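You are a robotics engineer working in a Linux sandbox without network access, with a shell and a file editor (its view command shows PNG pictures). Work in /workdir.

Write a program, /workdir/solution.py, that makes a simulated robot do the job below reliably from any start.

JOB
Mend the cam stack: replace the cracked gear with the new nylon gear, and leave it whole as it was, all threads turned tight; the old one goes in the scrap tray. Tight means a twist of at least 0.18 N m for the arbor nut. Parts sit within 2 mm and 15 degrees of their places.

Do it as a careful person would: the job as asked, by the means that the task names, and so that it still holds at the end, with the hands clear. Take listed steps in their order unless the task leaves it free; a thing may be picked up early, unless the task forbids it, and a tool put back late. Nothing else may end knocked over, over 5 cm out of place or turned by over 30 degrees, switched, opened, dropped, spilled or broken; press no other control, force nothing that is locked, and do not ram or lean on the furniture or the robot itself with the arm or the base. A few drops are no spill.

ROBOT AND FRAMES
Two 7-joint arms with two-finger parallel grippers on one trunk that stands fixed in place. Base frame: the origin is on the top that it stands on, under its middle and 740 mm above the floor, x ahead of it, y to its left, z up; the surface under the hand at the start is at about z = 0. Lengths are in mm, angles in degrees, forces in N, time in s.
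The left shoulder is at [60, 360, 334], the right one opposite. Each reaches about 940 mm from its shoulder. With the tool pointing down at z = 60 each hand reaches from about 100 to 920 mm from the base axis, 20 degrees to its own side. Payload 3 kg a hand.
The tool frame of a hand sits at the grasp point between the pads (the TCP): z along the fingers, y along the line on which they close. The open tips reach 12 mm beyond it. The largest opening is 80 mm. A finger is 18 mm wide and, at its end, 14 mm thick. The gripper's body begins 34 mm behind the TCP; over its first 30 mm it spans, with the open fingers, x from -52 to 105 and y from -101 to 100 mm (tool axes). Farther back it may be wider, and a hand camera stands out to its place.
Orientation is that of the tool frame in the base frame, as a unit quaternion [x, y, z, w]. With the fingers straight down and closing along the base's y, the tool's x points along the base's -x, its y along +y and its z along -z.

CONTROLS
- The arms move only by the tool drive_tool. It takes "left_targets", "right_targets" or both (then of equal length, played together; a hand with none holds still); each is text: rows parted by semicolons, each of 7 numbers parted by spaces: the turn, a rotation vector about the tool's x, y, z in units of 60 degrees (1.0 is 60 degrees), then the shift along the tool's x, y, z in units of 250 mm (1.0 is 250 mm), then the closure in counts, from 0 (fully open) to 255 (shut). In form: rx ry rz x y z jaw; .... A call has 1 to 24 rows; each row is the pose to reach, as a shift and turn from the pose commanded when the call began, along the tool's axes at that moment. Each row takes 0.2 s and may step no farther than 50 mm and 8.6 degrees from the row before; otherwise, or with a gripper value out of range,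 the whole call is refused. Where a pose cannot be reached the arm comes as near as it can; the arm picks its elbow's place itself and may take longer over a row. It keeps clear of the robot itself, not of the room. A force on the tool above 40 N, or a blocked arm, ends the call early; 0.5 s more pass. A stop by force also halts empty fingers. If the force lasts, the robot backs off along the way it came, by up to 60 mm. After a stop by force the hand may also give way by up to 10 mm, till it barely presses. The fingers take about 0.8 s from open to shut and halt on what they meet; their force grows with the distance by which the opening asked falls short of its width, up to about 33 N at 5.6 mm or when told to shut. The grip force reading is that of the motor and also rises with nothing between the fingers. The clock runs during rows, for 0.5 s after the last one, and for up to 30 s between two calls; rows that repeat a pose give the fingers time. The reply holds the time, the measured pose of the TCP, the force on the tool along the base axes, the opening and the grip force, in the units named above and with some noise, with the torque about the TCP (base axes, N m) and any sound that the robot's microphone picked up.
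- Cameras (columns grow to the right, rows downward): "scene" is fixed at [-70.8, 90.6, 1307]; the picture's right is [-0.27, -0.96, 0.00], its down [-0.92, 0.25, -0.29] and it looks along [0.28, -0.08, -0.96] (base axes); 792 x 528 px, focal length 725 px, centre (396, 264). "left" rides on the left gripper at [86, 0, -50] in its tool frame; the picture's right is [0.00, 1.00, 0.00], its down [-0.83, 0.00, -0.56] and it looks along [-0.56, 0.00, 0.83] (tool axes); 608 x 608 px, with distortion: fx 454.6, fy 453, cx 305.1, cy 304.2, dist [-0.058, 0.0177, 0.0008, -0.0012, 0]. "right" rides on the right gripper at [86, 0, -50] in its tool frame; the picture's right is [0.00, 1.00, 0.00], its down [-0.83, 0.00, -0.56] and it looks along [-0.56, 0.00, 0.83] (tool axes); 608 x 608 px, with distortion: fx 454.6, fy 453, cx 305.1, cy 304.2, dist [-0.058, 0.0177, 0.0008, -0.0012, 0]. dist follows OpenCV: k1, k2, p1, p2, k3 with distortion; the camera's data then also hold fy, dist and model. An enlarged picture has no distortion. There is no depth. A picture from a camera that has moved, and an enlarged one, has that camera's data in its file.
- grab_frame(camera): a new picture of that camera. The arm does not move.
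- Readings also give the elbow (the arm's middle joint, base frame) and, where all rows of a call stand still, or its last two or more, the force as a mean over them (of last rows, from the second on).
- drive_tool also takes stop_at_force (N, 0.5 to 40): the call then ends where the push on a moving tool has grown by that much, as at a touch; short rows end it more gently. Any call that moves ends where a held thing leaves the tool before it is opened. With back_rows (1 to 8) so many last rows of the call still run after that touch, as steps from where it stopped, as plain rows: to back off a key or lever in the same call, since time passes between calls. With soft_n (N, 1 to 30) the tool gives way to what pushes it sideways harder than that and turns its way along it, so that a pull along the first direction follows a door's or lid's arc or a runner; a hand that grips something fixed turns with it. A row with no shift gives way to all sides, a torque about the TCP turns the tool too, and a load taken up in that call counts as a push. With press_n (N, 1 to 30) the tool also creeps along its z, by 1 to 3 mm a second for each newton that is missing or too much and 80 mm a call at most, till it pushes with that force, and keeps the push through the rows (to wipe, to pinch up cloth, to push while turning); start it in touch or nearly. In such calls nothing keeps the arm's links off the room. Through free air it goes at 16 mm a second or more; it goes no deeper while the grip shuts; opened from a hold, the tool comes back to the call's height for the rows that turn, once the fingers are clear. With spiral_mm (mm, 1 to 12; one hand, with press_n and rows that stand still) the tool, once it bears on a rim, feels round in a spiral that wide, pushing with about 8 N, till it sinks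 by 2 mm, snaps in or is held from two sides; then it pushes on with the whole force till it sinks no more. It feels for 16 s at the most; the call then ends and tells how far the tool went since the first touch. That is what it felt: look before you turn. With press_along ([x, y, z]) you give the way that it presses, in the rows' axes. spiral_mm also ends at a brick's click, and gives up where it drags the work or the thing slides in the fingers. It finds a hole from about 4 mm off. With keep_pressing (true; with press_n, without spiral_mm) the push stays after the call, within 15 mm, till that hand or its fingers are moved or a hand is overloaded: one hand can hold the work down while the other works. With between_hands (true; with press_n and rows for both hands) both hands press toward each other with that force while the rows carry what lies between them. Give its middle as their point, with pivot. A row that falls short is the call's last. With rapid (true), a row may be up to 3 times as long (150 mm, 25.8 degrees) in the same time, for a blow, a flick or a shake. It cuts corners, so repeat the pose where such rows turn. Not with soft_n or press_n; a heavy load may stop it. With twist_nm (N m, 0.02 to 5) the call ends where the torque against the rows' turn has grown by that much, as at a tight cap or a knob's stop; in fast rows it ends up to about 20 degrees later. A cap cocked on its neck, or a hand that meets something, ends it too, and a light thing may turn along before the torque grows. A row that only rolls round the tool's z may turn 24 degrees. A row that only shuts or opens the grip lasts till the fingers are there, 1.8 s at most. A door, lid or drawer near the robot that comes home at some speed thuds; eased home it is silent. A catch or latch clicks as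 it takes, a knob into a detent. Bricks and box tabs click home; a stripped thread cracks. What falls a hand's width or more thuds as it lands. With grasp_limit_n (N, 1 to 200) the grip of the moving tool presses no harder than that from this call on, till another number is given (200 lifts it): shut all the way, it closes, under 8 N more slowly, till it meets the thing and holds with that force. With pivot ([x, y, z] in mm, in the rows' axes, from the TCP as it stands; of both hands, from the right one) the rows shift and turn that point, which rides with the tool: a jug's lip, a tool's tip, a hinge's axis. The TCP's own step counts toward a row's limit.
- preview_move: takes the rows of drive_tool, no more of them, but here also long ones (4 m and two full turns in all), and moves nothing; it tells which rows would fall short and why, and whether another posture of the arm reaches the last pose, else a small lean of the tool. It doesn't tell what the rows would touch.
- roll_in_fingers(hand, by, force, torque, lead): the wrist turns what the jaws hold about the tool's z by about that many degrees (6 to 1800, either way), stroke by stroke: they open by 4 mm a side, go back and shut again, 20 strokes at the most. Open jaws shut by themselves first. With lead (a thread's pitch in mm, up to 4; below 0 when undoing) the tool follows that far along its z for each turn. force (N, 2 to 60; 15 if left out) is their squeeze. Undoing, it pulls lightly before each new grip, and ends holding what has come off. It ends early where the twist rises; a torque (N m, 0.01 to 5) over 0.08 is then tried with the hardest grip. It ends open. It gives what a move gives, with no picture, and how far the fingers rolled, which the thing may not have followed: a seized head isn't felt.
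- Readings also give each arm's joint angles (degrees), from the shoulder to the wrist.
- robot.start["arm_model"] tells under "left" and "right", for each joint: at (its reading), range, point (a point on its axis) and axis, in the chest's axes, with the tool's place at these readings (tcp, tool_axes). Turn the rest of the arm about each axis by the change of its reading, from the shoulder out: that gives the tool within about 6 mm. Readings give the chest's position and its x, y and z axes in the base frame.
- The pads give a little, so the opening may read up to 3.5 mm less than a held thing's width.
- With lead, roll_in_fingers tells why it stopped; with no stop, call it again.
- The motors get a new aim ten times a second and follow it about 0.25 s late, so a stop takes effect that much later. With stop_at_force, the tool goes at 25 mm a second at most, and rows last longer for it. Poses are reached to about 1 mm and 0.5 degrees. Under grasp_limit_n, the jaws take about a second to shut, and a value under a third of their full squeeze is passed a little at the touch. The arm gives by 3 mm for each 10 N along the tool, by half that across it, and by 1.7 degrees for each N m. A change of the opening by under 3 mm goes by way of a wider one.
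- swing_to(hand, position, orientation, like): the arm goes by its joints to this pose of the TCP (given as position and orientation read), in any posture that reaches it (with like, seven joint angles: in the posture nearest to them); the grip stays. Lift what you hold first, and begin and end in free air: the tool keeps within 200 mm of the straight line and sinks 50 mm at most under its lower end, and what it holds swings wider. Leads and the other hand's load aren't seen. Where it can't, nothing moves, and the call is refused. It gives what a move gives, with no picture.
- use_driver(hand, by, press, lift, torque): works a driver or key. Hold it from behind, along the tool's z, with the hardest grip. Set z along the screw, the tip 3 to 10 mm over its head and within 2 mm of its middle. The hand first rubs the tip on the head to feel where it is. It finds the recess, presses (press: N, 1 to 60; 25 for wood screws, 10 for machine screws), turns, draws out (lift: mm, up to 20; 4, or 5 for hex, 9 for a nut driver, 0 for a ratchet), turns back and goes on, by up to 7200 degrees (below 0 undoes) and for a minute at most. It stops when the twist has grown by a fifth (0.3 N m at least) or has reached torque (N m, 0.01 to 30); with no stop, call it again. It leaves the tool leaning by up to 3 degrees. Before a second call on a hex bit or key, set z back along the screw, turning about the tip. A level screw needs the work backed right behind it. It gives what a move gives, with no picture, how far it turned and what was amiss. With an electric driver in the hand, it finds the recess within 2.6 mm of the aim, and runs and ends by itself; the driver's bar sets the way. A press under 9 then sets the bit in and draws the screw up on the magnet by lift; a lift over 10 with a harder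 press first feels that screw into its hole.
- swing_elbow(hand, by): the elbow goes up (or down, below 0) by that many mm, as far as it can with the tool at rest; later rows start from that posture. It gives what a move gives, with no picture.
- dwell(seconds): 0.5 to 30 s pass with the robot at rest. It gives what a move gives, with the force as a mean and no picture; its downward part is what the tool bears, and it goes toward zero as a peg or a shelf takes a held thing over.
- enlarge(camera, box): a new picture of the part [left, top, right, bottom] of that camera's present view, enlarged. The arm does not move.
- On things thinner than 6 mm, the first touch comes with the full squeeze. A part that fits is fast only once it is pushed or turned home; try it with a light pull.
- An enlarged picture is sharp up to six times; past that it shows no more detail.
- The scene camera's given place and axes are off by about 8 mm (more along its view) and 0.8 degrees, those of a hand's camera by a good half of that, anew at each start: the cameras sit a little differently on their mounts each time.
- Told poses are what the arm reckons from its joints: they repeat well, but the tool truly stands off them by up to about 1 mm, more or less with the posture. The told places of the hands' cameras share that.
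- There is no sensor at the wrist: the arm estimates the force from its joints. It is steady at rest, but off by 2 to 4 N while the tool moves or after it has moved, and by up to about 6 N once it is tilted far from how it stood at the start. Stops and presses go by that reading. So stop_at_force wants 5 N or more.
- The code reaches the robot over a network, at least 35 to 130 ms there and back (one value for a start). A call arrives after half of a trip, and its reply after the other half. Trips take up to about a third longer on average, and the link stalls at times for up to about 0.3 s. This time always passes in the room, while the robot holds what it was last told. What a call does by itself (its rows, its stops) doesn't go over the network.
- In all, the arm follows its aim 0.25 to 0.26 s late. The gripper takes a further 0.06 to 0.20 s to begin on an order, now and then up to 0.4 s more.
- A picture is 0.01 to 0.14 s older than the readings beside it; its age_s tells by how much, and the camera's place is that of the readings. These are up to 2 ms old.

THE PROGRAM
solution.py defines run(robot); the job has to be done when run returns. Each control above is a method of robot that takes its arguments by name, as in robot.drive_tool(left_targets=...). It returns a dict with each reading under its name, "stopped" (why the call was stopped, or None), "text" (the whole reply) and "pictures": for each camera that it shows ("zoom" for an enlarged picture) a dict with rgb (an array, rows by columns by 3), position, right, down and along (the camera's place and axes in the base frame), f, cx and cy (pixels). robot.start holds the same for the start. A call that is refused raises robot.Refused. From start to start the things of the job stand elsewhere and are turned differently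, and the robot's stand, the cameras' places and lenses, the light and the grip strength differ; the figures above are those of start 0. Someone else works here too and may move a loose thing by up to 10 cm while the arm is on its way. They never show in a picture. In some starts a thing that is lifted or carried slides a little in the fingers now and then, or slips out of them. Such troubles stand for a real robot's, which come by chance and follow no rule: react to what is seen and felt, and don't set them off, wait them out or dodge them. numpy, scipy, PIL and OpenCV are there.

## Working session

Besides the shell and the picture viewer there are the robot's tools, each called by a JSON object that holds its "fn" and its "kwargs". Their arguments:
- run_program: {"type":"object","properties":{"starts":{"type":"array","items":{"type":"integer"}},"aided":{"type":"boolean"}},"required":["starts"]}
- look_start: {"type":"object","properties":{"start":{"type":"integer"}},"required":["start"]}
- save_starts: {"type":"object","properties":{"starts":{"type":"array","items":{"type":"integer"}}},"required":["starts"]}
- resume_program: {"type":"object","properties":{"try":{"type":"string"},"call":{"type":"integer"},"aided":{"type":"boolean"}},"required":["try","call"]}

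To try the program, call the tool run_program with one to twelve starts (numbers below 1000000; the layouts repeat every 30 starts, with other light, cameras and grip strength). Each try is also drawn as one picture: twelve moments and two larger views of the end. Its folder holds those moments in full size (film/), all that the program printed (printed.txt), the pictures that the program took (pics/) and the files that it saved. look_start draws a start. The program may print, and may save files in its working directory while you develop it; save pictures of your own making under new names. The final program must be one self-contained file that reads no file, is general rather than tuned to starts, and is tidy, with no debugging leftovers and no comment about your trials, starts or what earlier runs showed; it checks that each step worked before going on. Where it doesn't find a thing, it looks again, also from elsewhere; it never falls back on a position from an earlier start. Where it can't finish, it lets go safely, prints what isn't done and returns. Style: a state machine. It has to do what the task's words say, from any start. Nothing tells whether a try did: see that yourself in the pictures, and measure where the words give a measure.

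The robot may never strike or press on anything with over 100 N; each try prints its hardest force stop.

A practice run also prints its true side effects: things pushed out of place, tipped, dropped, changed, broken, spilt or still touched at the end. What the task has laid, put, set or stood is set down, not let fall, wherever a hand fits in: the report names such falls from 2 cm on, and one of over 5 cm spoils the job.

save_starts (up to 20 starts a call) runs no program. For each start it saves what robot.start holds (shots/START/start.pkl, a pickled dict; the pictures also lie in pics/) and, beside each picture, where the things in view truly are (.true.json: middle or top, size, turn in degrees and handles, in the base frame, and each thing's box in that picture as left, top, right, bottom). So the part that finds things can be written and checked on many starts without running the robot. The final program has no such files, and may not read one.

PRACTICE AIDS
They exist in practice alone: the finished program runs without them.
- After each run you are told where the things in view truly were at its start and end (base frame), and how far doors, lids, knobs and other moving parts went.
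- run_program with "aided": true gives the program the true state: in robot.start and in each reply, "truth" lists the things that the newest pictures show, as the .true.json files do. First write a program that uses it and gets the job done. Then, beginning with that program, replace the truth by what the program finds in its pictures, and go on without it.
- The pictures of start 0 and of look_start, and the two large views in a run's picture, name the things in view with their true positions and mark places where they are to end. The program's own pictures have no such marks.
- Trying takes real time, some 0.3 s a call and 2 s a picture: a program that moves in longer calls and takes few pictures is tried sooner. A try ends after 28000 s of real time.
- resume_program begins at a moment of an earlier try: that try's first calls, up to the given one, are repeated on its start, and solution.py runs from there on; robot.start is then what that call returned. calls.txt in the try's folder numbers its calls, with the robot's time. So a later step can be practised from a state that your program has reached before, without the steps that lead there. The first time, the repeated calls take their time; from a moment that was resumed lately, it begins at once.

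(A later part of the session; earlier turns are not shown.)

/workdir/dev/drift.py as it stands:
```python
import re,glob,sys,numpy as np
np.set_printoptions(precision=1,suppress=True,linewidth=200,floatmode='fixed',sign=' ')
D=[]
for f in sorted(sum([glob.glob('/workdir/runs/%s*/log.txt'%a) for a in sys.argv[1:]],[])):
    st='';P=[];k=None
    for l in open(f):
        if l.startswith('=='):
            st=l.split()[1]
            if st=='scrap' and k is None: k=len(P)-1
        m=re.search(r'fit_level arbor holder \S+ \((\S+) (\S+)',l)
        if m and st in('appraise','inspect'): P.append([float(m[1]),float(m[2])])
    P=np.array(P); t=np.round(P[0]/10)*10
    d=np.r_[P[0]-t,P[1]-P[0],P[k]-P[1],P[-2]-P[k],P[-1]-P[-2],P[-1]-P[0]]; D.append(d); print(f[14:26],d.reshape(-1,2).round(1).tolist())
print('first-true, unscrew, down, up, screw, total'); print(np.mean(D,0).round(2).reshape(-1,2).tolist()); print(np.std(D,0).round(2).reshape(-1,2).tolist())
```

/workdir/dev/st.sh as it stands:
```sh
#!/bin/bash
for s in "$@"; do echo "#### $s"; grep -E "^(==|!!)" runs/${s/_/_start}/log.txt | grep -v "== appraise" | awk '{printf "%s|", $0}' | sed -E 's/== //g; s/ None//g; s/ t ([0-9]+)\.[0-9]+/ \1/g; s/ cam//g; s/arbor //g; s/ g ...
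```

```bash
cd /workdir && python3 dev/drift.py 032; dev/st.sh 032_73; grep -n -B14 -A8 "!!.*slipped" runs/032_start73/log.txt | cut -c1-330 | sed -E 's/ q \[[^]]*\]//' ; grep -n -i -E "above 40|40 N|force limit|blocked" runs/032_start73/log.txt | cut -c1-400
```

```text
032_start15/ [[-1.9, 0.2], [-0.4, -0.4], [0.0, 0.2], [-0.3, -0.5], [-0.3, 0.0], [-1.0, -0.7]]
032_start60/ [[-0.7, 0.1], [-0.5, -0.1], [0.0, 0.1], [0.2, -0.4], [-0.3, -0.4], [-0.6, -0.8]]
032_start65/ [[-0.7, -0.7], [-0.1, -0.3], [0.0, 0.0], [-0.3, -0.1], [-0.3, -0.1], [-0.7, -0.5]]
032_start71/ [[-0.5, -0.6], [-0.4, -0.1], [-0.3, 0.1], [0.2, -0.1], [-0.1, -0.1], [-0.6, -0.2]]
032_start73/ [[-0.3, -0.5], [-0.2, 0.0], [0.1, 0.1], [-0.2, 0.1], [0.1, -0.2], [-0.2, 0.0]]
032_start74/ [[-1.0, -0.3], [-0.5, 0.0], [0.1, 0.1], [-0.6, 0.1], [0.4, 0.2], [-0.6, 0.4]]
first-true, unscrew, down, up, screw, total
[[-0.85, -0.3], [-0.35, -0.15], [-0.02, 0.1], [-0.17, -0.15], [-0.08, -0.1], [-0.62, -0.3]]
[[0.52, 0.34], [0.15, 0.15], [0.13, 0.06], [0.29, 0.23], [0.26, 0.18], [0.23, 0.42]]
#### 032_73
start 0|unscrew 25|!! unscrew Setback the nut slipped out of the fingers|recover 258|search 260|unscrew 270|park nut 408|lift_off 448|park black 458|lift_off 497|park green 508|lift_off 532|park blue 543|lift_off 578|park red 589|lift_off 620|scrap cracked 632|fetch 645|park nylon 656|fetch 675|mount nylon 694|fetch 723|mount red 739|fetch 764|mount blue 781|fetch 808|mount green 819|fetch 839|!! fetch Setback the black is not where it was|recover 851|search 857|fetch 879|park black 892|fetch 915|mount black 933|fetch 953|mount nut 965|screw_down 981|tighten 1186|inspect 1243|retire 1253|report 1261|

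45-    swing r t190.9 {'by': 200} [319.6, 70.0, 144.5] h25.3 s0.3 F [-0.9, 1.0, 2.6] Tz -0.03 w 43.7  ['right hand out of reach, approached as far as the arm can: row 1']
46-    drive r t195.3  [320.4, 69.7, 138.0] h-65.0 s0.4 F [-1.3, 0.1, 1.4] Tz -0.1 w 13.7  
47-    drive r t196.3  [320.4, 69.7, 138.1] h-65.0 s0.4 F [-1.1, 0.3, 1.6] Tz -0.1 w 13.7  
48-    drive r t199.4 {'stop': 8} [319.8, 69.7, 127.9] h-65.0 s0.2 F [-0.4, -0.8, 3.7] Tz -0.06 w 13.7 stopped in row 13 (right hand): the force on the tool changed by as much as was asked; the commanded pose now lies on the row's line, as far along as the tool got 
49-    drive r t200.4  [319.8, 69.3, 133.0] h-65.0 s0.3 F [-1.0, 1.8, -0.4] Tz -0.13 w 13.7  
50-    drive r t201.7  [319.9, 69.3, 133.0] h-65.0 s0.3 F [-0.5, 1.2, -0.4] Tz -0.14 w 43.7  
51-    drive r t202.7  [319.7, 69.4, 137.1] h-65.0 s0.3 F [-1.5, 1.9, 0.9] Tz -0.2 w 43.7  
52-    drive r t204.3 {'stop': 8} [319.3, 70.1, 121.1] h-65.0 s0.1 F [-1.2, 1.3, 3.3] Tz -0.03 w 43.7  
53-    drive r t205.3 {'stop': 8} [319.4, 69.6, 117.8] h-65.0 s0.1 F [-0.5, 0.6, 2.5] Tz -0.04 w 43.7  
54-  nut rise 6.0
55-    roll_ r t254.3 {'by': -810, 'forc': 30, 'lead': -1.25} [319.0, 69.9, 124.5] h105.5 s0.4 F [-0.7, -0.5, 1.7] Tz 0.0 w 26.6 it has come off its thread and is still held ['fingers rolled: -710.0', 'strokes: 5']
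56-    drive r t255.3  [319.0, 69.9, 124.5] h105.5 s0.4 F [-1.1, 0.1, 1.8] Tz -0.01 w 26.6  
57-    drive r t256.1 {'stop': 9} [319.5, 69.7, 127.4] h105.5 s0.4 F [-0.4, 1.4, 1.0] Tz 0.06 w 26.6  
58-    drive r t258.0  [319.4, 69.4, 144.4] h105.5 s0.5 F [-2.1, 0.9, 1.7] Tz 0.03 w 13.7 stopped in row 2 (right hand): the held thing left the tool; the commanded pose is now the measured one 
59:!! unscrew Setback the arbor nut slipped out of the fingers
60-== recover None t 258.0
61-    drive r t259.3  [319.4, 69.4, 144.4] h105.5 s0.5 F [-1.6, 1.0, 1.5] Tz 0.04 w 21.8  
62-    drive r t260.7 {'stop': 15} [319.9, 69.3, 164.0] h105.5 s0.5 F [-0.4, 0.1, 3.4] Tz 0.12 w 21.8  
63-== search None t 260.7
64-    swing r t261.8 {'by': 200} [319.4, 69.7, 164.2] h105.5 s0.4 F [-0.8, 1.6, 1.0] Tz 0.15 w 21.8  ['right hand out of reach, approached as far as the arm can: row 1']
65-    drive r t267.2  [319.0, 69.9, 157.7] h-0.1 s40.0 F [-0.3, 0.0, 2.3] Tz 0.07 w 79.9  
66-  v11 fit_level arbor holder 0.87 (319.3 69.6 10.7 y-0.2 t0.0) 0.0s
67-  v11 fit_part arbor nut 0.88 (319.4 69.9 102.1 y-0.2 t0.0) 0.1s
260:    drive r t673.5  [345.0, 237.5, 23.6] h36.9 s0.1 F [-1.9, 1.2, 2.1] Tz 0.05 w 63.6 q [49, 48, 16, 98, -20, 38, -140] stopped in row 2 (right hand): the force on the tool passed its limit at 40 N (the readings are from after the stop); the commanded pose is now the measured one ['stops so far: 1, the hardest at 40 N']
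261:    drive r t675.2  [344.7, 237.5, 78.6] h36.9 s0.3 F [-1.0, -0.2, 1.4] Tz -0.11 w 59.9 q [47, 41, 19, 100, -19, 42, -141]  ['stops so far: 1, the hardest at 40 N']
264:    swing r t676.8 {'by': 200} [344.8, 237.6, 78.6] h36.9 s0.3 F [-0.2, -0.2, 2.8] Tz -0.04 w 59.9 q [57, 40, 8, 100, -8, 41, -148]  ['right hand out of reach, approached as far as the arm can: row 1', 'stops so far: 1, the hardest at 40 N']
265:    drive r t682.0  [345.0, 236.7, 80.6] h-116.8 s0.2 F [-1.7, 0.8, 1.1] Tz 0.0 w 67.0 q [84, 41, -21, 100, 20, 42, -11]  ['stops so far: 1, the hardest at 40 N']
266:    drive r t686.5  [344.5, 236.1, 82.7] h119.7 s39.9 F [-0.8, 0.3, 2.7] Tz 0.18 w 67.0 q [76, 38, -18, 108, 82, 43, 56]  ['stops so far: 1, the hardest at 40 N']
268:    drive r t687.9  [345.3, 236.1, 50.0] h119.7 s39.9 F [-3.0, 0.1, 3.3] Tz -0.08 w 67.0 q [76, 43, -18, 105, 85, 43, 53]  ['stops so far: 1, the hardest at 40 N']
269:    drive r t689.7 {'stop': 8} [345.3, 236.3, 30.2] h119.8 s40.3 F [-1.5, -0.4, 2.5] Tz 0.07 w 67.0 q [75, 45, -16, 104, 87, 43, 52]  ['stops so far: 1, the hardest at 40 N']
270:    drive r t690.8 {'stop': 8} [345.6, 236.1, 28.0] h119.8 s40.3 F [-1.6, 0.4, 2.9] Tz 0.08 w 67.0 q [74, 46, -16, 104, 87, 43, 51]  ['stops so far: 1, the hardest at 40 N']
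271:    drive r t692.2  [345.7, 236.2, 27.8] h119.8 s40.3 F [-2.2, -1.0, 4.6] Tz -0.06 w 51.1 q [74, 46, -16, 104, 87, 43, 51]  ['stops so far: 1, the hardest at 40 N']
272:    drive r t694.2 {'stop': 9} [345.7, 235.9, 62.3] h119.8 s40.3 F [-1.4, 0.5, 2.9] Tz 0.04 w 51.1 q [75, 41, -17, 106, 84, 43, 54]  ['stops so far: 1, the hardest at 40 N']
276:    swing r t695.7 {'by': 200} [345.9, 235.9, 62.2] h119.8 s40.3 F [-1.7, 0.9, 2.1] Tz 0.02 w 51.1 q [62, 40, -2, 106, 76, 36, 56]  ['right hand out of reach, approached as far as the arm can: row 1', 'stops so far: 1, the hardest at 40 N']
277:    drive r t701.1  [334.6, 167.0, 167.8] h-139.3 s0.3 F [-0.5, 0.3, 0.9] Tz 0.0 w 51.1 q [71, 20, -9, 118, 5, 42, 19]  ['stops so far: 1, the hardest at 40 N']
278:    drive r t705.9  [318.3, 70.2, 144.9] h3.8 s40.1 F [-0.4, 0.1, 4.4] Tz 0.14 w 51.1 q [67, 10, -2, 140, -79, 34, -50]  ['stops so far: 1, the hardest at 40 N']
279:    drive r t706.7  [318.5, 69.7, 144.5] h3.8 s40.1 F [-0.1, 0.2, 3.1] Tz 0.13 w 51.1 q [67, 10, -2, 140, -79, 34, -50]  ['stops so far: 1, the hardest at 40 N']
283:    drive r t708.2  [317.0, 69.3, 133.9] h3.7 s40.1 F [-0.8, 1.2, 3.2] Tz 0.05 w 51.1 q [71, 11, -7, 140, -80, 33, -48]  ['stops so far: 1, the hardest at 40 N']
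284:    drive r t709.2  [318.0, 69.7, 127.0] h3.8 s40.1 F [-0.9, -0.5, 2.7] Tz 0.22 w 51.1 q [71, 12, -7, 140, -81, 33, -46]  ['stops so far: 1, the hardest at 40 N']
285:    drive r t711.6 {'stop': 7} [317.7, 69.7, 114.5] h3.7 s40.1 F [-0.5, 1.5, 3.4] Tz 0.17 w 51.1 q [71, 14, -7, 139, -83, 33, -44]  ['stops so far: 1, the hardest at 40 N']
286:    drive r t714.3 {'stop': 7} [318.1, 69.7, 103.6] h3.7 s40.1 F [0.0, 0.3, 2.3] Tz 0.26 w 51.1 q [71, 16, -7, 138, -85, 32, -42]  ['stops so far: 1, the hardest at 40 N']
287:    drive r t717.7 {'stop': 7} [318.8, 69.8, 51.0] h3.8 s40.2 F [-0.6, 0.1, 2.3] Tz 0.35 w 51.1 q [71, 25, -7, 135, -92, 32, -33]  ['stops so far: 1, the hardest at 40 N']
288:    drive r t718.9 {'stop': 7} [318.9, 69.9, 49.9] h3.8 s40.2 F [0.3, 0.9, 6.7] Tz 0.23 w 51.1 q [71, 25, -7, 134, -92, 32, -33]  ['stops so far: 1, the hardest at 40 N']
289:    drive r t719.9  [318.5, 69.8, 48.4] h4.2 s40.2 F [-1.9, 0.8, 2.0] Tz 0.16 w 59.2 q [71, 25, -7, 134, -93, 31, -32]  ['stops so far: 1, the hardest at 40 N']
290:    drive r t721.7  [318.5, 69.8, 151.2] h4.2 s40.2 F [-0.1, 0.5, 0.8] Tz 0.37 w 59.2 q [69, 9, -5, 141, -78, 34, -51]  ['stops so far: 1, the hardest at 40 N']
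292:    drive r t723.8  [319.1, 69.4, 157.5] h4.2 s40.2 F [-0.9, 0.2, 2.3] Tz 0.32 w 79.9 q [69, 8, -5, 141, -78, 34, -52]  ['stops so far: 1, the hardest at 40 N']
296:    drive r t729.4  [281.1, 250.9, 102.5] h-131.9 s8.5 F [0.0, -0.3, 1.2] Tz -0.03 w 62.2 q [75, 38, -6, 96, 9, 54, 16]  ['stops so far: 1, the hardest at 40 N']
297:    drive r t732.0  [268.1, 314.6, 83.0] h179.9 s40.0 F [-0.7, -0.1, 1.4] Tz 0.02 w 62.2 q [63, 59, 1, 66, 35, 78, 50]  ['stops so far: 1, the hardest at 40 N']
299:    drive r t733.5  [268.0, 314.7, 42.3] h180.0 s40.0 F [-0.9, 0.1, 1.8] Tz 0.05 w 62.2 q [63, 63, 2, 63, 35, 76, 48]  ['stops so far: 1, the hardest at 40 N']
300:    drive r t734.9 {'stop': 8} [267.6, 314.5, 30.1] h180.0 s40.0 F [-1.3, -1.9, 3.7] Tz -0.04 w 62.2 q [63, 65, 2, 62, 35, 76, 48]  ['stops so far: 1, the hardest at 40 N']
301:    drive r t735.9 {'stop': 8} [267.5, 314.7, 27.7] h180.0 s40.0 F [-1.9, -0.8, 4.1] Tz 0.02 w 62.2 q [63, 65, 2, 62, 35, 75, 48]  ['stops so far: 1, the hardest at 40 N']
302:    drive r t737.1  [267.5, 314.6, 27.6] h180.0 s40.0 F [-1.5, -1.1, 3.7] Tz 0.0 w 45.9 q [63, 65, 2, 62, 35, 75, 48]  ['stops so far: 1, the hardest at 40 N']
303:    drive r t739.2 {'stop': 9} [267.7, 315.0, 62.4] h180.0 s40.0 F [-0.6, -0.7, 1.7] Tz -0.1 w 45.9 q [63, 61, 2, 65, 35, 77, 49]  ['stops so far: 1, the hardest at 40 N']
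307:    drive r t744.9  [294.7, 183.2, 167.5] h-81.7 s0.3 F [-1.4, 0.3, 1.7] Tz -0.1 w 45.9 q [65, 20, 1, 118, -1, 43, -31]  ['stops so far: 1, the hardest at 40 N']
308:    drive r t748.5  [318.2, 69.5, 145.4] h3.5 s39.8 F [0.0, 1.1, 2.4] Tz 0.16 w 45.9 q [66, 10, -2, 140, -78, 35, -51]  ['stops so far: 1, the hardest at 40 N']
312:    drive r t749.9  [316.8, 69.7, 133.8] h3.5 s39.8 F [-0.3, 0.8, 3.7] Tz 0.21 w 45.9 q [69, 11, -5, 140, -79, 34, -49]  ['stops so far: 1, the hardest at 40 N']
313:    drive r t750.9  [318.1, 69.1, 126.8] h4.0 s39.7 F [-1.6, 1.2, 1.3] Tz 0.13 w 45.9 q [69, 12, -5, 140, -81, 33, -47]  ['stops so far: 1, the hardest at 40 N']
314:    drive r t753.4 {'stop': 7} [317.4, 70.0, 114.2] h3.9 s39.8 F [-1.9, 0.3, 3.9] Tz 0.21 w 45.9 q [69, 14, -5, 139, -83, 33, -45]  ['stops so far: 1, the hardest at 40 N']
315:    drive r t756.0 {'stop': 7} [318.5, 69.9, 103.1] h3.9 s39.8 F [-1.6, 0.5, 2.6] Tz 0.26 w 45.9 q [69, 16, -5, 138, -84, 32, -43]  ['stops so far: 1, the hardest at 40 N']
316:    drive r t758.4 {'stop': 7} [318.5, 70.4, 68.3] h3.9 s39.7 F [-0.8, 1.3, 3.3] Tz 0.15 w 45.9 q [69, 22, -6, 136, -89, 32, -37]  ['stops so far: 1, the hardest at 40 N']
317:    drive r t759.6 {'stop': 7} [318.7, 70.3, 67.6] h3.9 s39.8 F [-0.7, -0.4, 4.5] Tz 0.23 w 45.9 q [69, 22, -6, 136, -89, 32, -37]  ['stops so far: 1, the hardest at 40 N']
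318:    drive r t761.0  [318.5, 70.4, 66.4] h3.9 s39.8 F [-2.6, 0.8, 2.3] Tz 0.15 w 54.0 q [69, 22, -6, 136, -89, 32, -37]  ['stops so far: 1, the hardest at 40 N']
319:    drive r t762.8  [318.1, 69.7, 151.1] h3.9 s39.8 F [-0.8, 1.1, 2.3] Tz 0.11 w 54.0 q [68, 9, -4, 141, -77, 34, -52]  ['stops so far: 1, the hardest at 40 N']
321:    drive r t764.6  [318.2, 69.9, 157.4] h3.8 s40.1 F [-0.3, 1.4, 2.1] Tz 0.15 w 79.9 q [68, 8, -4, 141, -77, 34, -52]  ['stops so far: 1, the hardest at 40 N']
325:    drive r t770.3  [349.8, 225.4, 114.6] h-136.8 s0.0 F [-2.4, 0.4, 3.0] Tz 0.03 w 61.8 q [71, 34, -8, 103, 7, 43, 16]  ['stops so far: 1, the hardest at 40 N']
326:    drive r t774.3  [372.4, 340.0, 82.9] h120.0 s39.9 F [-1.8, 0.2, 3.7] Tz -0.01 w 61.8 q [61, 52, 1, 83, 59, 38, 76]  ['stops so far: 1, the hardest at 40 N']
328:    drive r t775.8  [373.0, 340.4, 42.4] h120.0 s39.9 F [-1.8, -0.6, 3.6] Tz 0.03 w 61.8 q [60, 57, 2, 80, 60, 37, 73]  ['stops so far: 1, the hardest at 40 N']
329:    drive r t777.2 {'stop': 8} [371.9, 340.9, 30.5] h120.0 s39.9 F [-0.6, -0.3, 4.2] Tz 0.15 w 61.8 q [60, 58, 3, 79, 60, 36, 73]  ['stops so far: 1, the hardest at 40 N']
330:    drive r t778.2 {'stop': 8} [371.7, 340.7, 27.3] h120.0 s39.9 F [-1.0, 0.9, 3.2] Tz 0.13 w 61.8 q [60, 59, 3, 79, 60, 36, 73]  ['stops so far: 1, the hardest at 40 N']
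331:    drive r t779.8  [371.8, 340.8, 27.4] h120.0 s39.9 F [-1.7, 0.6, 3.5] Tz 0.05 w 45.9 q [60, 59, 3, 79, 60, 36, 73]  ['stops so far: 1, the hardest at 40 N']
332:    drive r t781.9 {'stop': 9} [372.2, 340.4, 62.4] h120.0 s39.9 F [-1.0, 0.8, 2.5] Tz 0.14 w 45.9 q [60, 54, 2, 81, 59, 37, 75]  ['stops so far: 1, the hardest at 40 N']
336:    drive r t787.6  [347.4, 215.5, 152.5] h-127.7 s0.0 F [-1.2, 1.5, 0.9] Tz -0.04 w 45.9 q [68, 29, -5, 106, 3, 45, 9]  ['stops so far: 1, the hardest at 40 N']
337:    drive r t792.2  [319.9, 69.7, 145.0] h3.8 s40.2 F [-1.9, 1.4, 3.8] Tz 0.21 w 45.9 q [67, 10, -4, 141, -80, 34, -49]  ['stops so far: 1, the hardest at 40 N']
341:    drive r t793.8  [318.3, 69.6, 133.8] h3.7 s40.2 F [-0.3, 0.6, 2.7] Tz 0.24 w 45.9 q [67, 11, -4, 140, -82, 33, -46]  ['stops so far: 1, the hardest at 40 N']
342:    drive r t794.8  [318.2, 69.5, 126.6] h3.7 s40.2 F [0.2, 0.7, 3.9] Tz 0.22 w 45.9 q [67, 12, -4, 140, -83, 33, -45]  ['stops so far: 1, the hardest at 40 N']
343:    drive r t797.3 {'stop': 7} [318.7, 70.0, 113.7] h3.8 s40.2 F [-1.6, 1.9, 3.8] Tz 0.06 w 45.9 q [67, 14, -4, 139, -84, 33, -43]  ['stops so far: 1, the hardest at 40 N']
344:    drive r t799.9 {'stop': 7} [319.1, 70.1, 102.3] h3.7 s40.2 F [-0.9, 1.5, 2.9] Tz 0.07 w 45.9 q [67, 16, -4, 138, -86, 33, -41]  ['stops so far: 1, the hardest at 40 N']
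345:    drive r t801.7 {'stop': 7} [319.3, 69.9, 79.3] h3.7 s40.2 F [-0.4, 1.8, 2.5] Tz 0.13 w 45.9 q [70, 20, -6, 137, -89, 32, -37]  ['stops so far: 1, the hardest at 40 N']
346:    drive r t803.0 {'stop': 7} [319.2, 70.1, 78.2] h3.7 s40.2 F [-1.0, 0.9, 5.1] Tz 0.16 w 45.9 q [70, 20, -6, 137, -89, 32, -37]  ['stops so far: 1, the hardest at 40 N']
347:    drive r t804.6  [319.5, 70.3, 76.6] h4.2 s40.1 F [-1.2, 0.4, 3.4] Tz 0.1 w 54.0 q [69, 21, -6, 137, -90, 32, -36]  ['stops so far: 1, the hardest at 40 N']
348:    drive r t806.2  [319.5, 69.8, 151.4] h4.2 s40.1 F [-0.4, 1.5, 1.8] Tz -0.03 w 54.0 q [68, 8, -4, 141, -79, 33, -50]  ['stops so far: 1, the hardest at 40 N']
350:    drive r t808.1  [319.5, 69.9, 156.4] h3.6 s39.8 F [-0.4, 1.3, 1.3] Tz 0.06 w 79.9 q [68, 8, -4, 141, -77, 34, -52]  ['stops so far: 1, the hardest at 40 N']
354:    drive r t812.1  [448.1, 237.7, 82.6] h-14.9 s39.9 F [-0.6, 1.5, 4.2] Tz 0.09 w 61.8 q [66, 47, -3, 90, -53, 49, -63]  ['stops so far: 1, the hardest at 40 N']
356:    drive r t813.6  [448.0, 237.4, 42.6] h-14.9 s40.2 F [-0.2, 0.2, 1.9] Tz 0.29 w 61.8 q [66, 52, -4, 87, -54, 47, -60]  ['stops so far: 1, the hardest at 40 N']
357:    drive r t815.0 {'stop': 8} [448.2, 237.8, 30.8] h-14.9 s40.2 F [0.5, -0.1, 3.3] Tz 0.28 w 61.8 q [66, 53, -4, 86, -55, 47, -60]  ['stops so far: 1, the hardest at 40 N']
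358:    drive r t816.0 {'stop': 8} [448.0, 237.5, 27.3] h-14.9 s40.2 F [-0.6, 0.2, 3.4] Tz 0.23 w 61.8 q [66, 54, -4, 86, -55, 47, -59]  ['stops so far: 1, the hardest at 40 N']
359:    drive r t817.5  [448.0, 237.5, 27.2] h-14.9 s40.2 F [-0.1, -0.8, 2.3] Tz 0.24 w 45.9 q [66, 54, -4, 86, -55, 47, -60]  ['stops so far: 1, the hardest at 40 N']
< truncated lines 100-145 >
... 3.2] Tz 0.28 w 45.9 q [69, 12, -6, 140, -81, 33, -47]  ['stops so far: 1, the hardest at 40 N']
440:    drive r t944.0 {'stop': 7} [318.5, 69.6, 114.6] h3.8 s39.9 F [-1.1, 2.1, 3.4] Tz 0.03 w 45.9 q [69, 14, -6, 139, -83, 33, -44]  ['stops so far: 1, the hardest at 40 N']
441:    drive r t946.6 {'stop': 7} [318.9, 69.5, 103.1] h3.8 s39.9 F [-0.7, -0.2, 4.7] Tz 0.25 w 45.9 q [72, 16, -8, 138, -84, 32, -42]  ['stops so far: 1, the hardest at 40 N']
442:    drive r t947.4 {'stop': 7} [319.1, 69.9, 102.0] h3.8 s39.9 F [0.2, 0.1, 4.8] Tz 0.22 w 45.9 q [72, 16, -8, 138, -84, 32, -42]  ['stops so far: 1, the hardest at 40 N']
443:    drive r t948.7 {'stop': 7} [319.0, 69.9, 100.8] h3.7 s39.9 F [-1.3, 0.3, 7.6] Tz 0.21 w 45.9 q [72, 17, -8, 138, -85, 32, -42]  ['stops so far: 1, the hardest at 40 N']
444:    drive r t949.9  [318.8, 69.9, 99.7] h3.7 s39.9 F [-1.5, -0.6, 3.8] Tz 0.26 w 54.0 q [72, 17, -8, 138, -85, 32, -42]  ['stops so far: 1, the hardest at 40 N']
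445:    drive r t951.5  [318.8, 69.6, 151.0] h3.7 s39.9 F [0.4, 0.2, 2.0] Tz 0.12 w 54.0 q [71, 9, -7, 141, -77, 34, -51]  ['stops so far: 1, the hardest at 40 N']
447:    drive r t953.6  [318.6, 69.6, 157.4] h3.7 s39.9 F [0.4, 2.6, 2.5] Tz -0.04 w 79.9 q [71, 8, -7, 141, -76, 34, -52]  ['stops so far: 1, the hardest at 40 N']
451:    drive r t958.7  [417.5, 159.1, 88.1] h-66.1 s39.8 F [-1.0, 0.6, 3.2] Tz 0.09 w 42.9 q [69, 48, -6, 83, -26, 77, -38]  ['stops so far: 1, the hardest at 40 N']
453:    drive r t959.9  [422.5, 160.0, 46.1] h-66.2 s39.9 F [0.0, -0.2, 2.1] Tz -0.05 w 42.9 q [68, 54, -6, 80, -26, 75, -37]  ['stops so far: 1, the hardest at 40 N']
454:    drive r t961.5 {'stop': 8} [422.7, 160.1, 30.5] h-66.2 s39.8 F [-0.2, 0.3, 2.3] Tz -0.14 w 42.9 q [68, 55, -6, 80, -26, 74, -37]  ['stops so far: 1, the hardest at 40 N']
455:    drive r t962.5 {'stop': 8} [422.6, 160.5, 28.0] h-66.1 s39.8 F [0.6, 0.2, 2.6] Tz -0.16 w 42.9 q [68, 56, -6, 79, -26, 74, -37]  ['stops so far: 1, the hardest at 40 N']
456:    drive r t963.9  [422.5, 160.6, 27.9] h-66.2 s39.8 F [-0.3, 0.8, 2.3] Tz -0.11 w 27.0 q [68, 56, -6, 79, -26, 74, -37]  ['stops so far: 1, the hardest at 40 N']
457:    drive r t965.9 {'stop': 9} [422.3, 159.8, 62.1] h-66.2 s39.8 F [-0.3, 0.7, 0.6] Tz 0.02 w 27.0 q [68, 52, -6, 81, -26, 76, -38]  ['stops so far: 1, the hardest at 40 N']
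461:    drive r t971.0  [318.1, 69.8, 145.4] h3.9 s40.1 F [-1.1, 1.2, 3.0] Tz 0.05 w 27.0 q [71, 10, -7, 141, -79, 34, -50]  ['stops so far: 1, the hardest at 40 N']
465:    drive r t972.4  [318.1, 68.7, 136.0] h3.8 s39.7 F [-0.8, 1.6, 2.7] Tz 0.13 w 27.0 q [70, 11, -7, 140, -80, 33, -48]  ['stops so far: 1, the hardest at 40 N']
466:    drive r t973.5  [318.5, 69.7, 128.7] h3.8 s39.7 F [-0.7, -0.3, 2.1] Tz 0.26 w 27.0 q [70, 12, -7, 140, -81, 33, -47]  ['stops so far: 1, the hardest at 40 N']
467:    drive r t976.3 {'stop': 7} [318.3, 69.9, 120.1] h3.8 s39.7 F [-0.2, 0.2, 5.9] Tz 0.23 w 27.0 q [70, 14, -7, 139, -82, 32, -46]  ['stops so far: 1, the hardest at 40 N']
468:    drive r t977.9  [318.2, 70.0, 118.2] h3.9 s40.0 F [-1.5, 1.1, 4.5] Tz 0.2 w 35.1 q [71, 14, -7, 139, -82, 33, -45]  ['stops so far: 1, the hardest at 40 N']
469:    drive r t978.9  [318.2, 69.2, 152.1] h3.9 s39.9 F [-0.6, 1.9, 1.3] Tz 0.13 w 35.1 q [70, 8, -6, 141, -78, 34, -51]  ['stops so far: 1, the hardest at 40 N']
471:    drive r t981.0  [318.5, 70.0, 156.6] h3.9 s40.0 F [-0.5, 1.0, 3.0] Tz 0.17 w 79.9 q [70, 8, -6, 141, -77, 34, -52]  ['stops so far: 1, the hardest at 40 N']
475:    drive r t985.6  [319.9, 70.1, 137.6] h-65.1 s0.0 F [-1.2, 1.6, 2.8] Tz 0.03 w 14.1 q [60, 11, -2, 137, 0, 32, -56]  ['stops so far: 1, the hardest at 40 N']
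476:    drive r t986.6  [319.8, 70.1, 137.6] h-65.1 s0.2 F [-2.4, 1.2, 2.6] Tz 0.03 w 14.1 q [60, 11, -2, 137, 0, 32, -56]  ['stops so far: 1, the hardest at 40 N']
477:    drive r t989.6 {'stop': 8} [319.8, 69.7, 129.8] h-64.9 s0.2 F [0.3, 0.9, 3.9] Tz 0.01 w 14.1 q [60, 12, -1, 137, 0, 31, -56] stopped in row 12 (right hand): the force on the tool changed by as much as was asked; the commanded pose now lies on the row's line, as far along as the tool got ['stops so far: 1, the hardest at 40 N']
478:    drive r t990.6  [319.1, 70.1, 134.7] h-65.1 s0.2 F [-0.6, -0.4, 2.0] Tz -0.09 w 14.1 q [60, 12, -1, 137, 0, 31, -56]  ['stops so far: 1, the hardest at 40 N']
479:    drive r t992.1  [319.1, 70.1, 134.7] h-64.9 s0.2 F [-0.3, -1.2, 2.2] Tz -0.11 w 42.9 q [60, 12, -1, 137, 0, 31, -56]  ['stops so far: 1, the hardest at 40 N']
480:    drive r t993.2  [319.2, 70.0, 138.6] h-64.9 s0.2 F [-1.0, 0.2, 1.9] Tz -0.15 w 42.9 q [60, 11, -1, 137, 0, 32, -56]  ['stops so far: 1, the hardest at 40 N']
481:    drive r t994.8 {'stop': 8} [318.9, 69.8, 123.4] h-64.9 s0.2 F [-0.1, 2.2, 3.5] Tz 0.01 w 42.9 q [60, 13, -1, 137, 0, 30, -56]  ['stops so far: 1, the hardest at 40 N']
482:    drive r t995.8 {'stop': 8} [318.8, 69.9, 120.3] h-64.9 s0.2 F [-1.9, 0.0, 3.3] Tz 0.02 w 42.9 q [60, 14, -1, 137, 0, 29, -56]  ['stops so far: 1, the hardest at 40 N']
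484:    roll_ r t1048.8 {'by': 810, 'forc': 30, 'lead': 1.25, 'torq': 0.24} [320.4, 70.0, 117.5] h-155.0 s0.6 F [-1.4, 0.4, 1.4] Tz -0.17 w 41.8 q [66, 14, -6, 137, 4, 28, 31]  ['stops so far: 1, the hardest at 40 N', 'fingers rolled: 810.0', 'strokes: 6']
485:    drive r t1050.4  [320.4, 70.0, 117.4] h-155.0 s0.6 F [-1.2, 0.3, 1.2] Tz -0.17 w 42.9 q [66, 14, -6, 137, 4, 28, 31]  ['stops so far: 1, the hardest at 40 N']
486:    drive r t1051.4  [320.6, 69.7, 143.6] h-155.0 s0.6 F [-0.9, -0.2, 1.4] Tz -0.19 w 42.9 q [66, 10, -7, 137, 3, 32, 32]  ['stops so far: 1, the hardest at 40 N']
487:    drive r t1055.9  [319.4, 69.6, 137.6] h-64.8 s0.4 F [-1.7, 0.9, 3.1] Tz -0.02 w 14.1 q [53, 11, 6, 138, -2, 31, -55]  ['stops so far: 1, the hardest at 40 N']
488:    drive r t1056.9  [319.4, 69.6, 137.6] h-64.8 s0.4 F [-2.3, 1.2, 3.0] Tz -0.04 w 14.1 q [53, 11, 5, 138, -2, 31, -55]  ['stops so far: 1, the hardest at 40 N']
489:    drive r t1060.5 {'stop': 8} [319.7, 69.5, 127.1] h-65.0 s0.2 F [-0.9, -0.8, 3.5] Tz 0.05 w 13.7 q [53, 13, 5, 137, -2, 30, -55] stopped in row 15 (right hand): the force on the tool changed by as much as was asked; the commanded pose now lies on the row's line, as far along as the tool got ['stops so far: 1, the hardest at 40 N']
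490:    drive r t1061.5  [319.3, 69.6, 132.0] h-65.0 s0.2 F [-0.2, 0.6, 1.7] Tz -0.01 w 14.1 q [53, 12, 6, 137, -2, 31, -55]  ['stops so far: 1, the hardest at 40 N']
491:    drive r t1062.9  [319.3, 69.6, 132.0] h-64.8 s0.2 F [-0.1, 0.7, 1.8] Tz -0.01 w 42.9 q [53, 12, 6, 137, -2, 31, -55]  ['stops so far: 1, the hardest at 40 N']
492:    drive r t1064.0  [319.0, 69.3, 136.0] h-64.9 s0.4 F [-1.8, 0.9, 2.3] Tz 0.01 w 42.9 q [53, 11, 6, 138, -2, 31, -55]  ['stops so far: 1, the hardest at 40 N']
493:    drive r t1065.6 {'stop': 8} [319.3, 69.5, 120.4] h-65.0 s0.4 F [-1.1, 1.4, 2.9] Tz -0.03 w 42.9 q [53, 14, 6, 138, -2, 29, -54]  ['stops so far: 1, the hardest at 40 N']
494:    drive r t1066.6 {'stop': 8} [319.1, 69.7, 117.7] h-64.9 s0.4 F [-1.4, 2.0, 3.3] Tz -0.03 w 42.9 q [53, 14, 6, 138, -2, 28, -54]  ['stops so far: 1, the hardest at 40 N']
496:    roll_ r t1119.0 {'by': 810, 'forc': 30, 'lead': 1.25, 'torq': 0.24} [320.0, 70.0, 113.6] h-155.4 s0.8 F [0.1, 0.9, 3.3] Tz 0.08 w 41.8 q [65, 15, -6, 136, 2, 30, 33]  ['stops so far: 1, the hardest at 40 N', 'fingers rolled: 810.0', 'strokes: 6']
497:    drive r t1120.5  [320.0, 70.0, 113.6] h-155.4 s0.8 F [0.6, -0.2, 2.8] Tz 0.07 w 42.9 q [65, 15, -6, 136, 2, 30, 33]  ['stops so far: 1, the hardest at 40 N']
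498:    drive r t1121.5  [320.0, 70.2, 139.8] h-155.4 s0.8 F [-1.1, 1.3, 2.9] Tz -0.12 w 42.9 q [65, 11, -6, 136, 1, 33, 33]  ['stops so far: 1, the hardest at 40 N']
499:    drive r t1126.1  [319.3, 69.8, 137.5] h-64.9 s0.2 F [-0.9, 0.9, 3.5] Tz -0.06 w 14.1 q [52, 11, 6, 137, -3, 32, -54]  ['stops so far: 1, the hardest at 40 N']
500:    drive r t1127.2  [319.3, 69.8, 137.5] h-64.9 s0.2 F [-1.2, 0.5, 3.7] Tz -0.07 w 14.1 q [52, 11, 6, 137, -3, 32, -54]  ['stops so far: 1, the hardest at 40 N']
501:    drive r t1131.0 {'stop': 8} [319.5, 70.3, 124.3] h-64.9 s0.2 F [-1.2, -0.9, 4.2] Tz 0.02 w 14.1 q [52, 13, 6, 137, -3, 30, -54] stopped in row 16 (right hand): the force on the tool changed by as much as was asked; the commanded pose now lies on the row's line, as far along as the tool got ['stops so far: 1, the hardest at 40 N']
502:    drive r t1132.0  [320.0, 69.0, 128.8] h-64.9 s0.1 F [-2.4, 1.4, 0.7] Tz -0.02 w 14.1 q [52, 12, 7, 137, -3, 30, -54]  ['stops so far: 1, the hardest at 40 N']
503:    drive r t1133.2  [319.6, 69.2, 128.7] h-64.9 s0.1 F [-1.5, 0.9, 0.6] Tz -0.02 w 42.9 q [52, 12, 7, 137, -3, 30, -54]  ['stops so far: 1, the hardest at 40 N']
504:    drive r t1134.2  [319.3, 68.8, 133.7] h-64.9 s0.1 F [-0.6, 1.9, 2.4] Tz -0.08 w 42.9 q [52, 12, 7, 137, -2, 31, -55]  ['stops so far: 1, the hardest at 40 N']
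505:    drive r t1135.8 {'stop': 8} [320.0, 70.0, 117.6] h-64.9 s0.1 F [-0.4, 1.1, 2.8] Tz -0.04 w 42.9 q [52, 14, 7, 137, -3, 29, -54]  ['stops so far: 1, the hardest at 40 N']
506:    drive r t1136.9 {'stop': 8} [319.7, 70.0, 114.4] h-64.9 s0.1 F [-1.6, 2.8, 4.5] Tz -0.03 w 42.9 q [52, 14, 7, 137, -3, 28, -54]  ['stops so far: 1, the hardest at 40 N']
508:    roll_ r t1184.1 {'by': 810, 'forc': 30, 'lead': 1.25, 'torq': 0.24} [320.1, 70.0, 111.6] h-79.0 s0.3 F [-1.6, 1.7, 2.0] Tz -0.04 w 41.8 q [58, 15, 0, 137, -1, 28, -42] the twist at the wrist rose to the torque asked for ['stops so far: 1, the hardest at 40 N', 'fingers rolled: 554.0', 'strokes: 6']
509:    drive r t1185.7  [320.1, 70.0, 111.6] h-79.0 s0.3 F [-2.2, 1.3, 1.5] Tz -0.05 w 42.9 q [58, 15, 0, 137, -1, 28, -42]  ['stops so far: 1, the hardest at 40 N']
510:    drive r t1186.7  [320.1, 70.3, 138.0] h-79.0 s0.3 F [-2.3, 2.0, 1.9] Tz -0.09 w 42.9 q [58, 11, 1, 137, -1, 32, -42]  ['stops so far: 1, the hardest at 40 N']
512:    drive r t1189.1  [319.5, 69.1, 137.5] h-65.3 s0.4 F [-1.8, 1.7, 0.8] Tz 0.06 w 14.1 q [56, 11, 2, 137, -2, 32, -55]  ['stops so far: 1, the hardest at 40 N']
513:    drive r t1190.1  [319.4, 69.1, 137.5] h-65.3 s0.4 F [-1.3, 1.6, 0.8] Tz 0.06 w 14.1 q [56, 11, 2, 137, -2, 32, -55]  ['stops so far: 1, the hardest at 40 N']
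514:    drive r t1194.8 {'stop': 8} [319.7, 69.9, 122.2] h-65.0 s0.1 F [0.4, 0.8, 2.5] Tz 0.01 w 14.1 q [56, 13, 3, 137, -1, 30, -55] stopped in row 20 (right hand): the force on the tool changed by as much as was asked; the commanded pose now lies on the row's line, as far along as the tool got ['stops so far: 1, the hardest at 40 N']
515:    drive r t1195.8  [319.2, 68.8, 127.1] h-65.0 s0.1 F [-0.3, 0.9, 1.6] Tz 0.01 w 14.1 q [56, 12, 3, 137, -1, 30, -55]  ['stops so far: 1, the hardest at 40 N']
516:    drive r t1197.2  [319.2, 68.8, 127.0] h-65.0 s0.1 F [-0.1, 1.2, 2.1] Tz 0.03 w 42.9 q [56, 12, 3, 137, -1, 30, -55]  ['stops so far: 1, the hardest at 40 N']
517:    drive r t1198.2  [319.5, 69.9, 131.4] h-65.0 s0.3 F [-1.0, 2.2, 0.2] Tz 0.01 w 42.9 q [56, 12, 3, 137, -1, 31, -55]  ['stops so far: 1, the hardest at 40 N']
518:    drive r t1199.8 {'stop': 8} [319.3, 69.8, 115.3] h-65.0 s0.1 F [-0.7, -0.3, 2.9] Tz -0.05 w 42.9 q [56, 14, 3, 137, -2, 28, -55]  ['stops so far: 1, the hardest at 40 N']
519:    drive r t1200.8 {'stop': 8} [319.3, 69.8, 112.9] h-65.0 s0.1 F [-0.6, -0.5, 2.3] Tz -0.07 w 42.9 q [56, 15, 3, 137, -2, 28, -55]  ['stops so far: 1, the hardest at 40 N']
521:    drive r t1202.4  [320.0, 70.2, 113.1] h-65.0 s0.1 F [2.0, 2.4, 2.6] Tz -0.07 w 27.4 q [56, 15, 3, 137, -2, 28, -55]  ['stops so far: 1, the hardest at 40 N']
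522:    drive r t1206.4 {'twis': 0.6} [320.1, 69.7, 113.0] h-109.2 s0.0 F [-0.1, -1.2, 3.3] Tz 0.39 w 27.0 q [62, 15, -3, 137, 1, 28, -13]  ['stops so far: 1, the hardest at 40 N']
523:    drive r t1207.9  [320.1, 69.7, 113.0] h-109.8 s0.0 F [-1.7, 0.3, 1.1] Tz 0.01 w 42.9 q [62, 15, -3, 137, 1, 28, -12]  ['stops so far: 1, the hardest at 40 N']
524:    drive r t1210.3  [319.6, 69.2, 112.7] h-64.9 s0.2 F [-1.5, 1.1, 2.8] Tz -0.07 w 42.9 q [54, 15, 5, 137, -3, 28, -54]  ['stops so far: 1, the hardest at 40 N']
525:    drive r t1211.5  [320.0, 69.7, 112.8] h-64.9 s0.3 F [0.2, 1.0, 3.9] Tz -0.11 w 27.0 q [54, 15, 5, 137, -3, 28, -54]  ['stops so far: 1, the hardest at 40 N']
526:    drive r t1215.9 {'twis': 0.6} [319.9, 69.7, 112.6] h-109.4 s0.0 F [-0.3, 0.5, 2.5] Tz 0.34 w 27.0 q [62, 15, -3, 137, 2, 28, -13]  ['stops so far: 1, the hardest at 40 N']
527:    drive r t1217.3  [319.9, 69.8, 112.6] h-110.0 s0.0 F [-0.2, 0.8, 1.3] Tz 0.0 w 42.9 q [63, 15, -4, 137, 2, 28, -12]  ['stops so far: 1, the hardest at 40 N']
528:    drive r t1219.8  [319.7, 70.1, 112.6] h-64.8 s0.1 F [-0.9, 2.0, 2.2] Tz -0.11 w 42.9 q [54, 15, 4, 137, -3, 28, -54]  ['stops so far: 1, the hardest at 40 N']
529:    drive r t1221.2  [319.8, 70.2, 112.5] h-64.8 s0.1 F [-1.2, 2.8, 2.5] Tz -0.05 w 27.0 q [54, 15, 4, 137, -3, 28, -54]  ['stops so far: 1, the hardest at 40 N']
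530:    drive r t1225.6 {'twis': 0.6} [319.9, 69.6, 112.4] h-109.4 s0.1 F [-1.5, 2.2, 2.3] Tz 0.2 w 27.0 q [60, 15, -1, 137, 1, 28, -12]  ['stops so far: 1, the hardest at 40 N']
531:    drive r t1227.0  [319.9, 69.6, 112.4] h-110.0 s0.2 F [-1.1, 1.9, 3.1] Tz -0.12 w 42.9 q [60, 15, -2, 137, 1, 28, -12]  ['stops so far: 1, the hardest at 40 N']
532:    drive r t1229.4  [319.5, 70.0, 112.3] h-65.1 s0.2 F [-0.9, 0.8, 1.7] Tz 0.01 w 42.9 q [55, 15, 4, 137, -2, 28, -54]  ['stops so far: 1, the hardest at 40 N']
533:    roll_ r t1241.2 {'by': 180, 'forc': 30, 'lead': 1.25, 'torq': 0.21} [319.7, 70.2, 112.3] h-65.1 s0.2 F [-0.6, 1.8, 1.3] Tz -0.11 w 42.2 q [54, 15, 4, 137, -2, 28, -54] the twist at the wrist rose to the torque asked for ['stops so far: 1, the hardest at 40 N', 'fingers rolled: 0.0', 'strokes: 2']
534:    drive r t1242.7  [319.7, 70.2, 112.3] h-65.1 s0.2 F [-0.6, 1.5, 0.9] Tz -0.09 w 42.9 q [54, 15, 4, 137, -2, 28, -54]  ['stops so far: 1, the hardest at 40 N']
535:    drive r t1243.7  [319.8, 70.5, 138.4] h-65.1 s0.2 F [-0.9, 2.0, 0.5] Tz -0.19 w 42.9 q [54, 11, 5, 137, -2, 32, -55]  ['stops so far: 1, the hardest at 40 N']
537:    drive r t1247.9  [318.5, 69.2, 156.5] h3.9 s39.9 F [-0.5, 1.1, 4.0] Tz 0.13 w 79.9 q [63, 8, 1, 141, -77, 35, -52]  ['stops so far: 1, the hardest at 40 N']
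541:    drive r t1253.0  [338.9, -119.6, 157.0] h-90.1 s19.9 F [-1.9, 1.6, 1.2] Tz 0.07 w 79.9 q [42, -4, 4, 152, -18, 49, -31]  ['stops so far: 1, the hardest at 40 N']
545:    drive r t1256.5  [439.3, -170.4, 370.0] h-90.2 s0.3 F [-2.2, 2.9, 1.8] Tz -0.05 w 79.9 q [41, -24, -13, 137, -6, 67, -58]  ['stops so far: 1, the hardest at 40 N']
546:    swing r t1257.8  [439.7, -170.2, 369.9] h-90.2 s0.3 F [-0.7, 0.7, 1.9] Tz -0.07 w 79.9 q [27, -23, 0, 137, 0, 66, -63]  ['stops so far: 1, the hardest at 40 N']
547:    drive r t1261.0  [400.6, -401.0, 499.1] h-109.8 s0.1 F [-0.7, 2.4, 1.6] Tz 0.02 w 79.9 q [13, -40, -13, 130, -8, 89, -68]  ['stops so far: 1, the hardest at 40 N']
```

```bash
cd /workdir && sed -n 236,275p runs/032_start73/log.txt | sed -E "s/\['stops so far[^]]*\]//" | cut -c1-215
```

```text
  v30 fit_part cracked gear 0.85 (343.6 -121.7 105.1 y-27.4 t0.3) 0.1s
  grip True [-0.42 -0.02 16.05] h1.2 s39.8 roll -0.1
    drive r t638.7  [338.3, -119.6, 52.2] h-26.5 s39.7 F [-0.3, -0.3, 3.2] Tz 0.08 w 51.1 q [50, 14, 0, 154, -88, 38, -19]  
    drive r t640.5 {'stop': 7} [338.5, -119.5, 35.1] h-26.5 s39.7 F [0.1, 0.1, 2.2] Tz 0.1 w 51.1 q [50, 17, 0, 152, -91, 38, -16]  
    drive r t642.2 {'stop': 7} [338.7, -119.4, 31.4] h-26.4 s39.8 F [-1.6, -0.4, 5.9] Tz 0.19 w 51.1 q [50, 18, 0, 152, -91, 39, -15]  
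    drive r t643.4  [338.7, -119.1, 30.2] h-26.4 s39.9 F [-0.4, 1.0, 2.6] Tz 0.03 w 59.2 q [50, 18, 0, 152, -92, 39, -15]  
    drive r t645.0  [338.6, -119.8, 85.5] h-26.4 s39.9 F [-0.4, -0.4, 0.0] Tz 0.08 w 59.2 q [49, 7, 1, 157, -83, 39, -26]  
  v31 fit_part cracked gear 0.83 (338.9 -119.5 15.6 y-27.7 t0.1) 0.3s
== fetch None t 645.0
    drive r t648.8  [221.3, -70.6, 79.4] h-26.2 s0.4 F [0.3, 1.1, 1.7] Tz 0.08 w 67.0 q [47, 1, 13, 168, -4, 11, -90]  
  v32 fit_part nylon gear 0.83 (220.2 -69.0 11.6 y56.1 t0.0) 0.3s
    drive r t650.2  [219.2, -68.4, 47.0] h-26.2 s0.1 F [0.5, -0.7, 3.5] Tz 0.06 w 67.0 q [51, 10, 7, 166, -14, 4, -82]  
    drive r t652.0 {'stop': 8} [220.0, -68.8, 27.5] h-26.2 s0.1 F [-2.0, 0.0, 2.3] Tz -0.02 w 67.0 q [56, 15, 1, 164, -17, 0, -80]  
    drive r t653.0 {'stop': 8} [219.9, -68.4, 25.0] h-26.2 s0.1 F [-0.1, 0.4, 3.7] Tz -0.03 w 67.0 q [56, 16, 0, 164, -17, 0, -80]  
    drive r t654.4  [220.3, -68.7, 24.3] h-26.8 s0.1 F [-0.9, -0.8, 3.1] Tz -0.08 w 50.7 q [56, 16, 0, 164, -17, 0, -80]  
    drive r t656.5 {'stop': 9} [219.7, -69.3, 59.8] h-26.8 s0.1 F [0.9, 0.1, 1.0] Tz -0.19 w 50.7 q [46, 7, 12, 167, -11, 7, -84]  
  v33 fit_part nylon gear 0.55 (219.8 -69.3 47.5 y56.1 t0.0) 0.5s
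  grip True [-0.02  0.07 12.3 ] h-82.9 s0.1 roll -0.0
== park nylon gear t 656.5
    drive r t666.0  [344.9, 236.9, 128.1] h37.0 s0.2 F [-0.5, -0.1, 2.2] Tz 0.07 w 50.7 q [47, 36, 19, 101, -15, 46, -143]  
    drive r t667.5  [345.2, 236.6, 78.4] h37.0 s0.2 F [-0.9, 0.7, 3.5] Tz 0.01 w 50.7 q [48, 41, 18, 100, -18, 42, -142]  
    drive r t669.1  [345.5, 237.1, 44.4] h37.0 s0.2 F [-2.2, 0.2, 3.5] Tz -0.02 w 50.7 q [49, 45, 17, 99, -19, 39, -141]  
    drive r t670.9 {'stop': 7} [344.7, 237.4, 27.0] h37.0 s0.2 F [-0.1, -0.5, 2.7] Tz 0.09 w 50.7 q [49, 47, 17, 98, -20, 38, -140]  
    drive r t672.5 {'stop': 7} [344.9, 237.1, 23.9] h36.9 s0.1 F [-1.6, -0.8, 5.9] Tz 0.1 w 50.7 q [49, 47, 16, 98, -20, 37, -140]  
    drive r t673.5  [345.0, 237.5, 23.6] h36.9 s0.1 F [-1.9, 1.2, 2.1] Tz 0.05 w 63.6 q [49, 48, 16, 98, -20, 38, -140] stopped in row 2 (right hand): the force on the tool passed its limit at 40 N (the readings are
    drive r t675.2  [344.7, 237.5, 78.6] h36.9 s0.3 F [-1.0, -0.2, 1.4] Tz -0.11 w 59.9 q [47, 41, 19, 100, -19, 42, -141]  
  v34 fit_part nylon gear 0.86 (344.8 237.0 11.6 y119.7 t0.2) 0.3s
== fetch None t 675.2
    swing r t676.8 {'by': 200} [344.8, 237.6, 78.6] h36.9 s0.3 F [-0.2, -0.2, 2.8] Tz -0.04 w 59.9 q [57, 40, 8, 100, -8, 41, -148]  ['right hand out of reach, approached as far as the arm can: row 1', 'stops so far
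    drive r t682.0  [345.0, 236.7, 80.6] h-116.8 s0.2 F [-1.7, 0.8, 1.1] Tz 0.0 w 67.0 q [84, 41, -21, 100, 20, 42, -11]  
    drive r t686.5  [344.5, 236.1, 82.7] h119.7 s39.9 F [-0.8, 0.3, 2.7] Tz 0.18 w 67.0 q [76, 38, -18, 108, 82, 43, 56]  
  v35 fit_part nylon gear 0.88 (345.0 236.9 11.7 y119.7 t0.3) 0.3s
    drive r t687.9  [345.3, 236.1, 50.0] h119.7 s39.9 F [-3.0, 0.1, 3.3] Tz -0.08 w 67.0 q [76, 43, -18, 105, 85, 43, 53]  
    drive r t689.7 {'stop': 8} [345.3, 236.3, 30.2] h119.8 s40.3 F [-1.5, -0.4, 2.5] Tz 0.07 w 67.0 q [75, 45, -16, 104, 87, 43, 52]  
    drive r t690.8 {'stop': 8} [345.6, 236.1, 28.0] h119.8 s40.3 F [-1.6, 0.4, 2.9] Tz 0.08 w 67.0 q [74, 46, -16, 104, 87, 43, 51]  
    drive r t692.2  [345.7, 236.2, 27.8] h119.8 s40.3 F [-2.2, -1.0, 4.6] Tz -0.06 w 51.1 q [74, 46, -16, 104, 87, 43, 51]  
    drive r t694.2 {'stop': 9} [345.7, 235.9, 62.3] h119.8 s40.3 F [-1.4, 0.5, 2.9] Tz 0.04 w 51.1 q [75, 41, -17, 106, 84, 43, 54]  
  v36 fit_part nylon gear 0.83 (345.1 236.9 45.8 y119.7 t0.1) 0.1s
  grip True [-1.16 -0.03 16.48] h0.0 s40.4 roll 0.1
== mount nylon gear t 694.2
```

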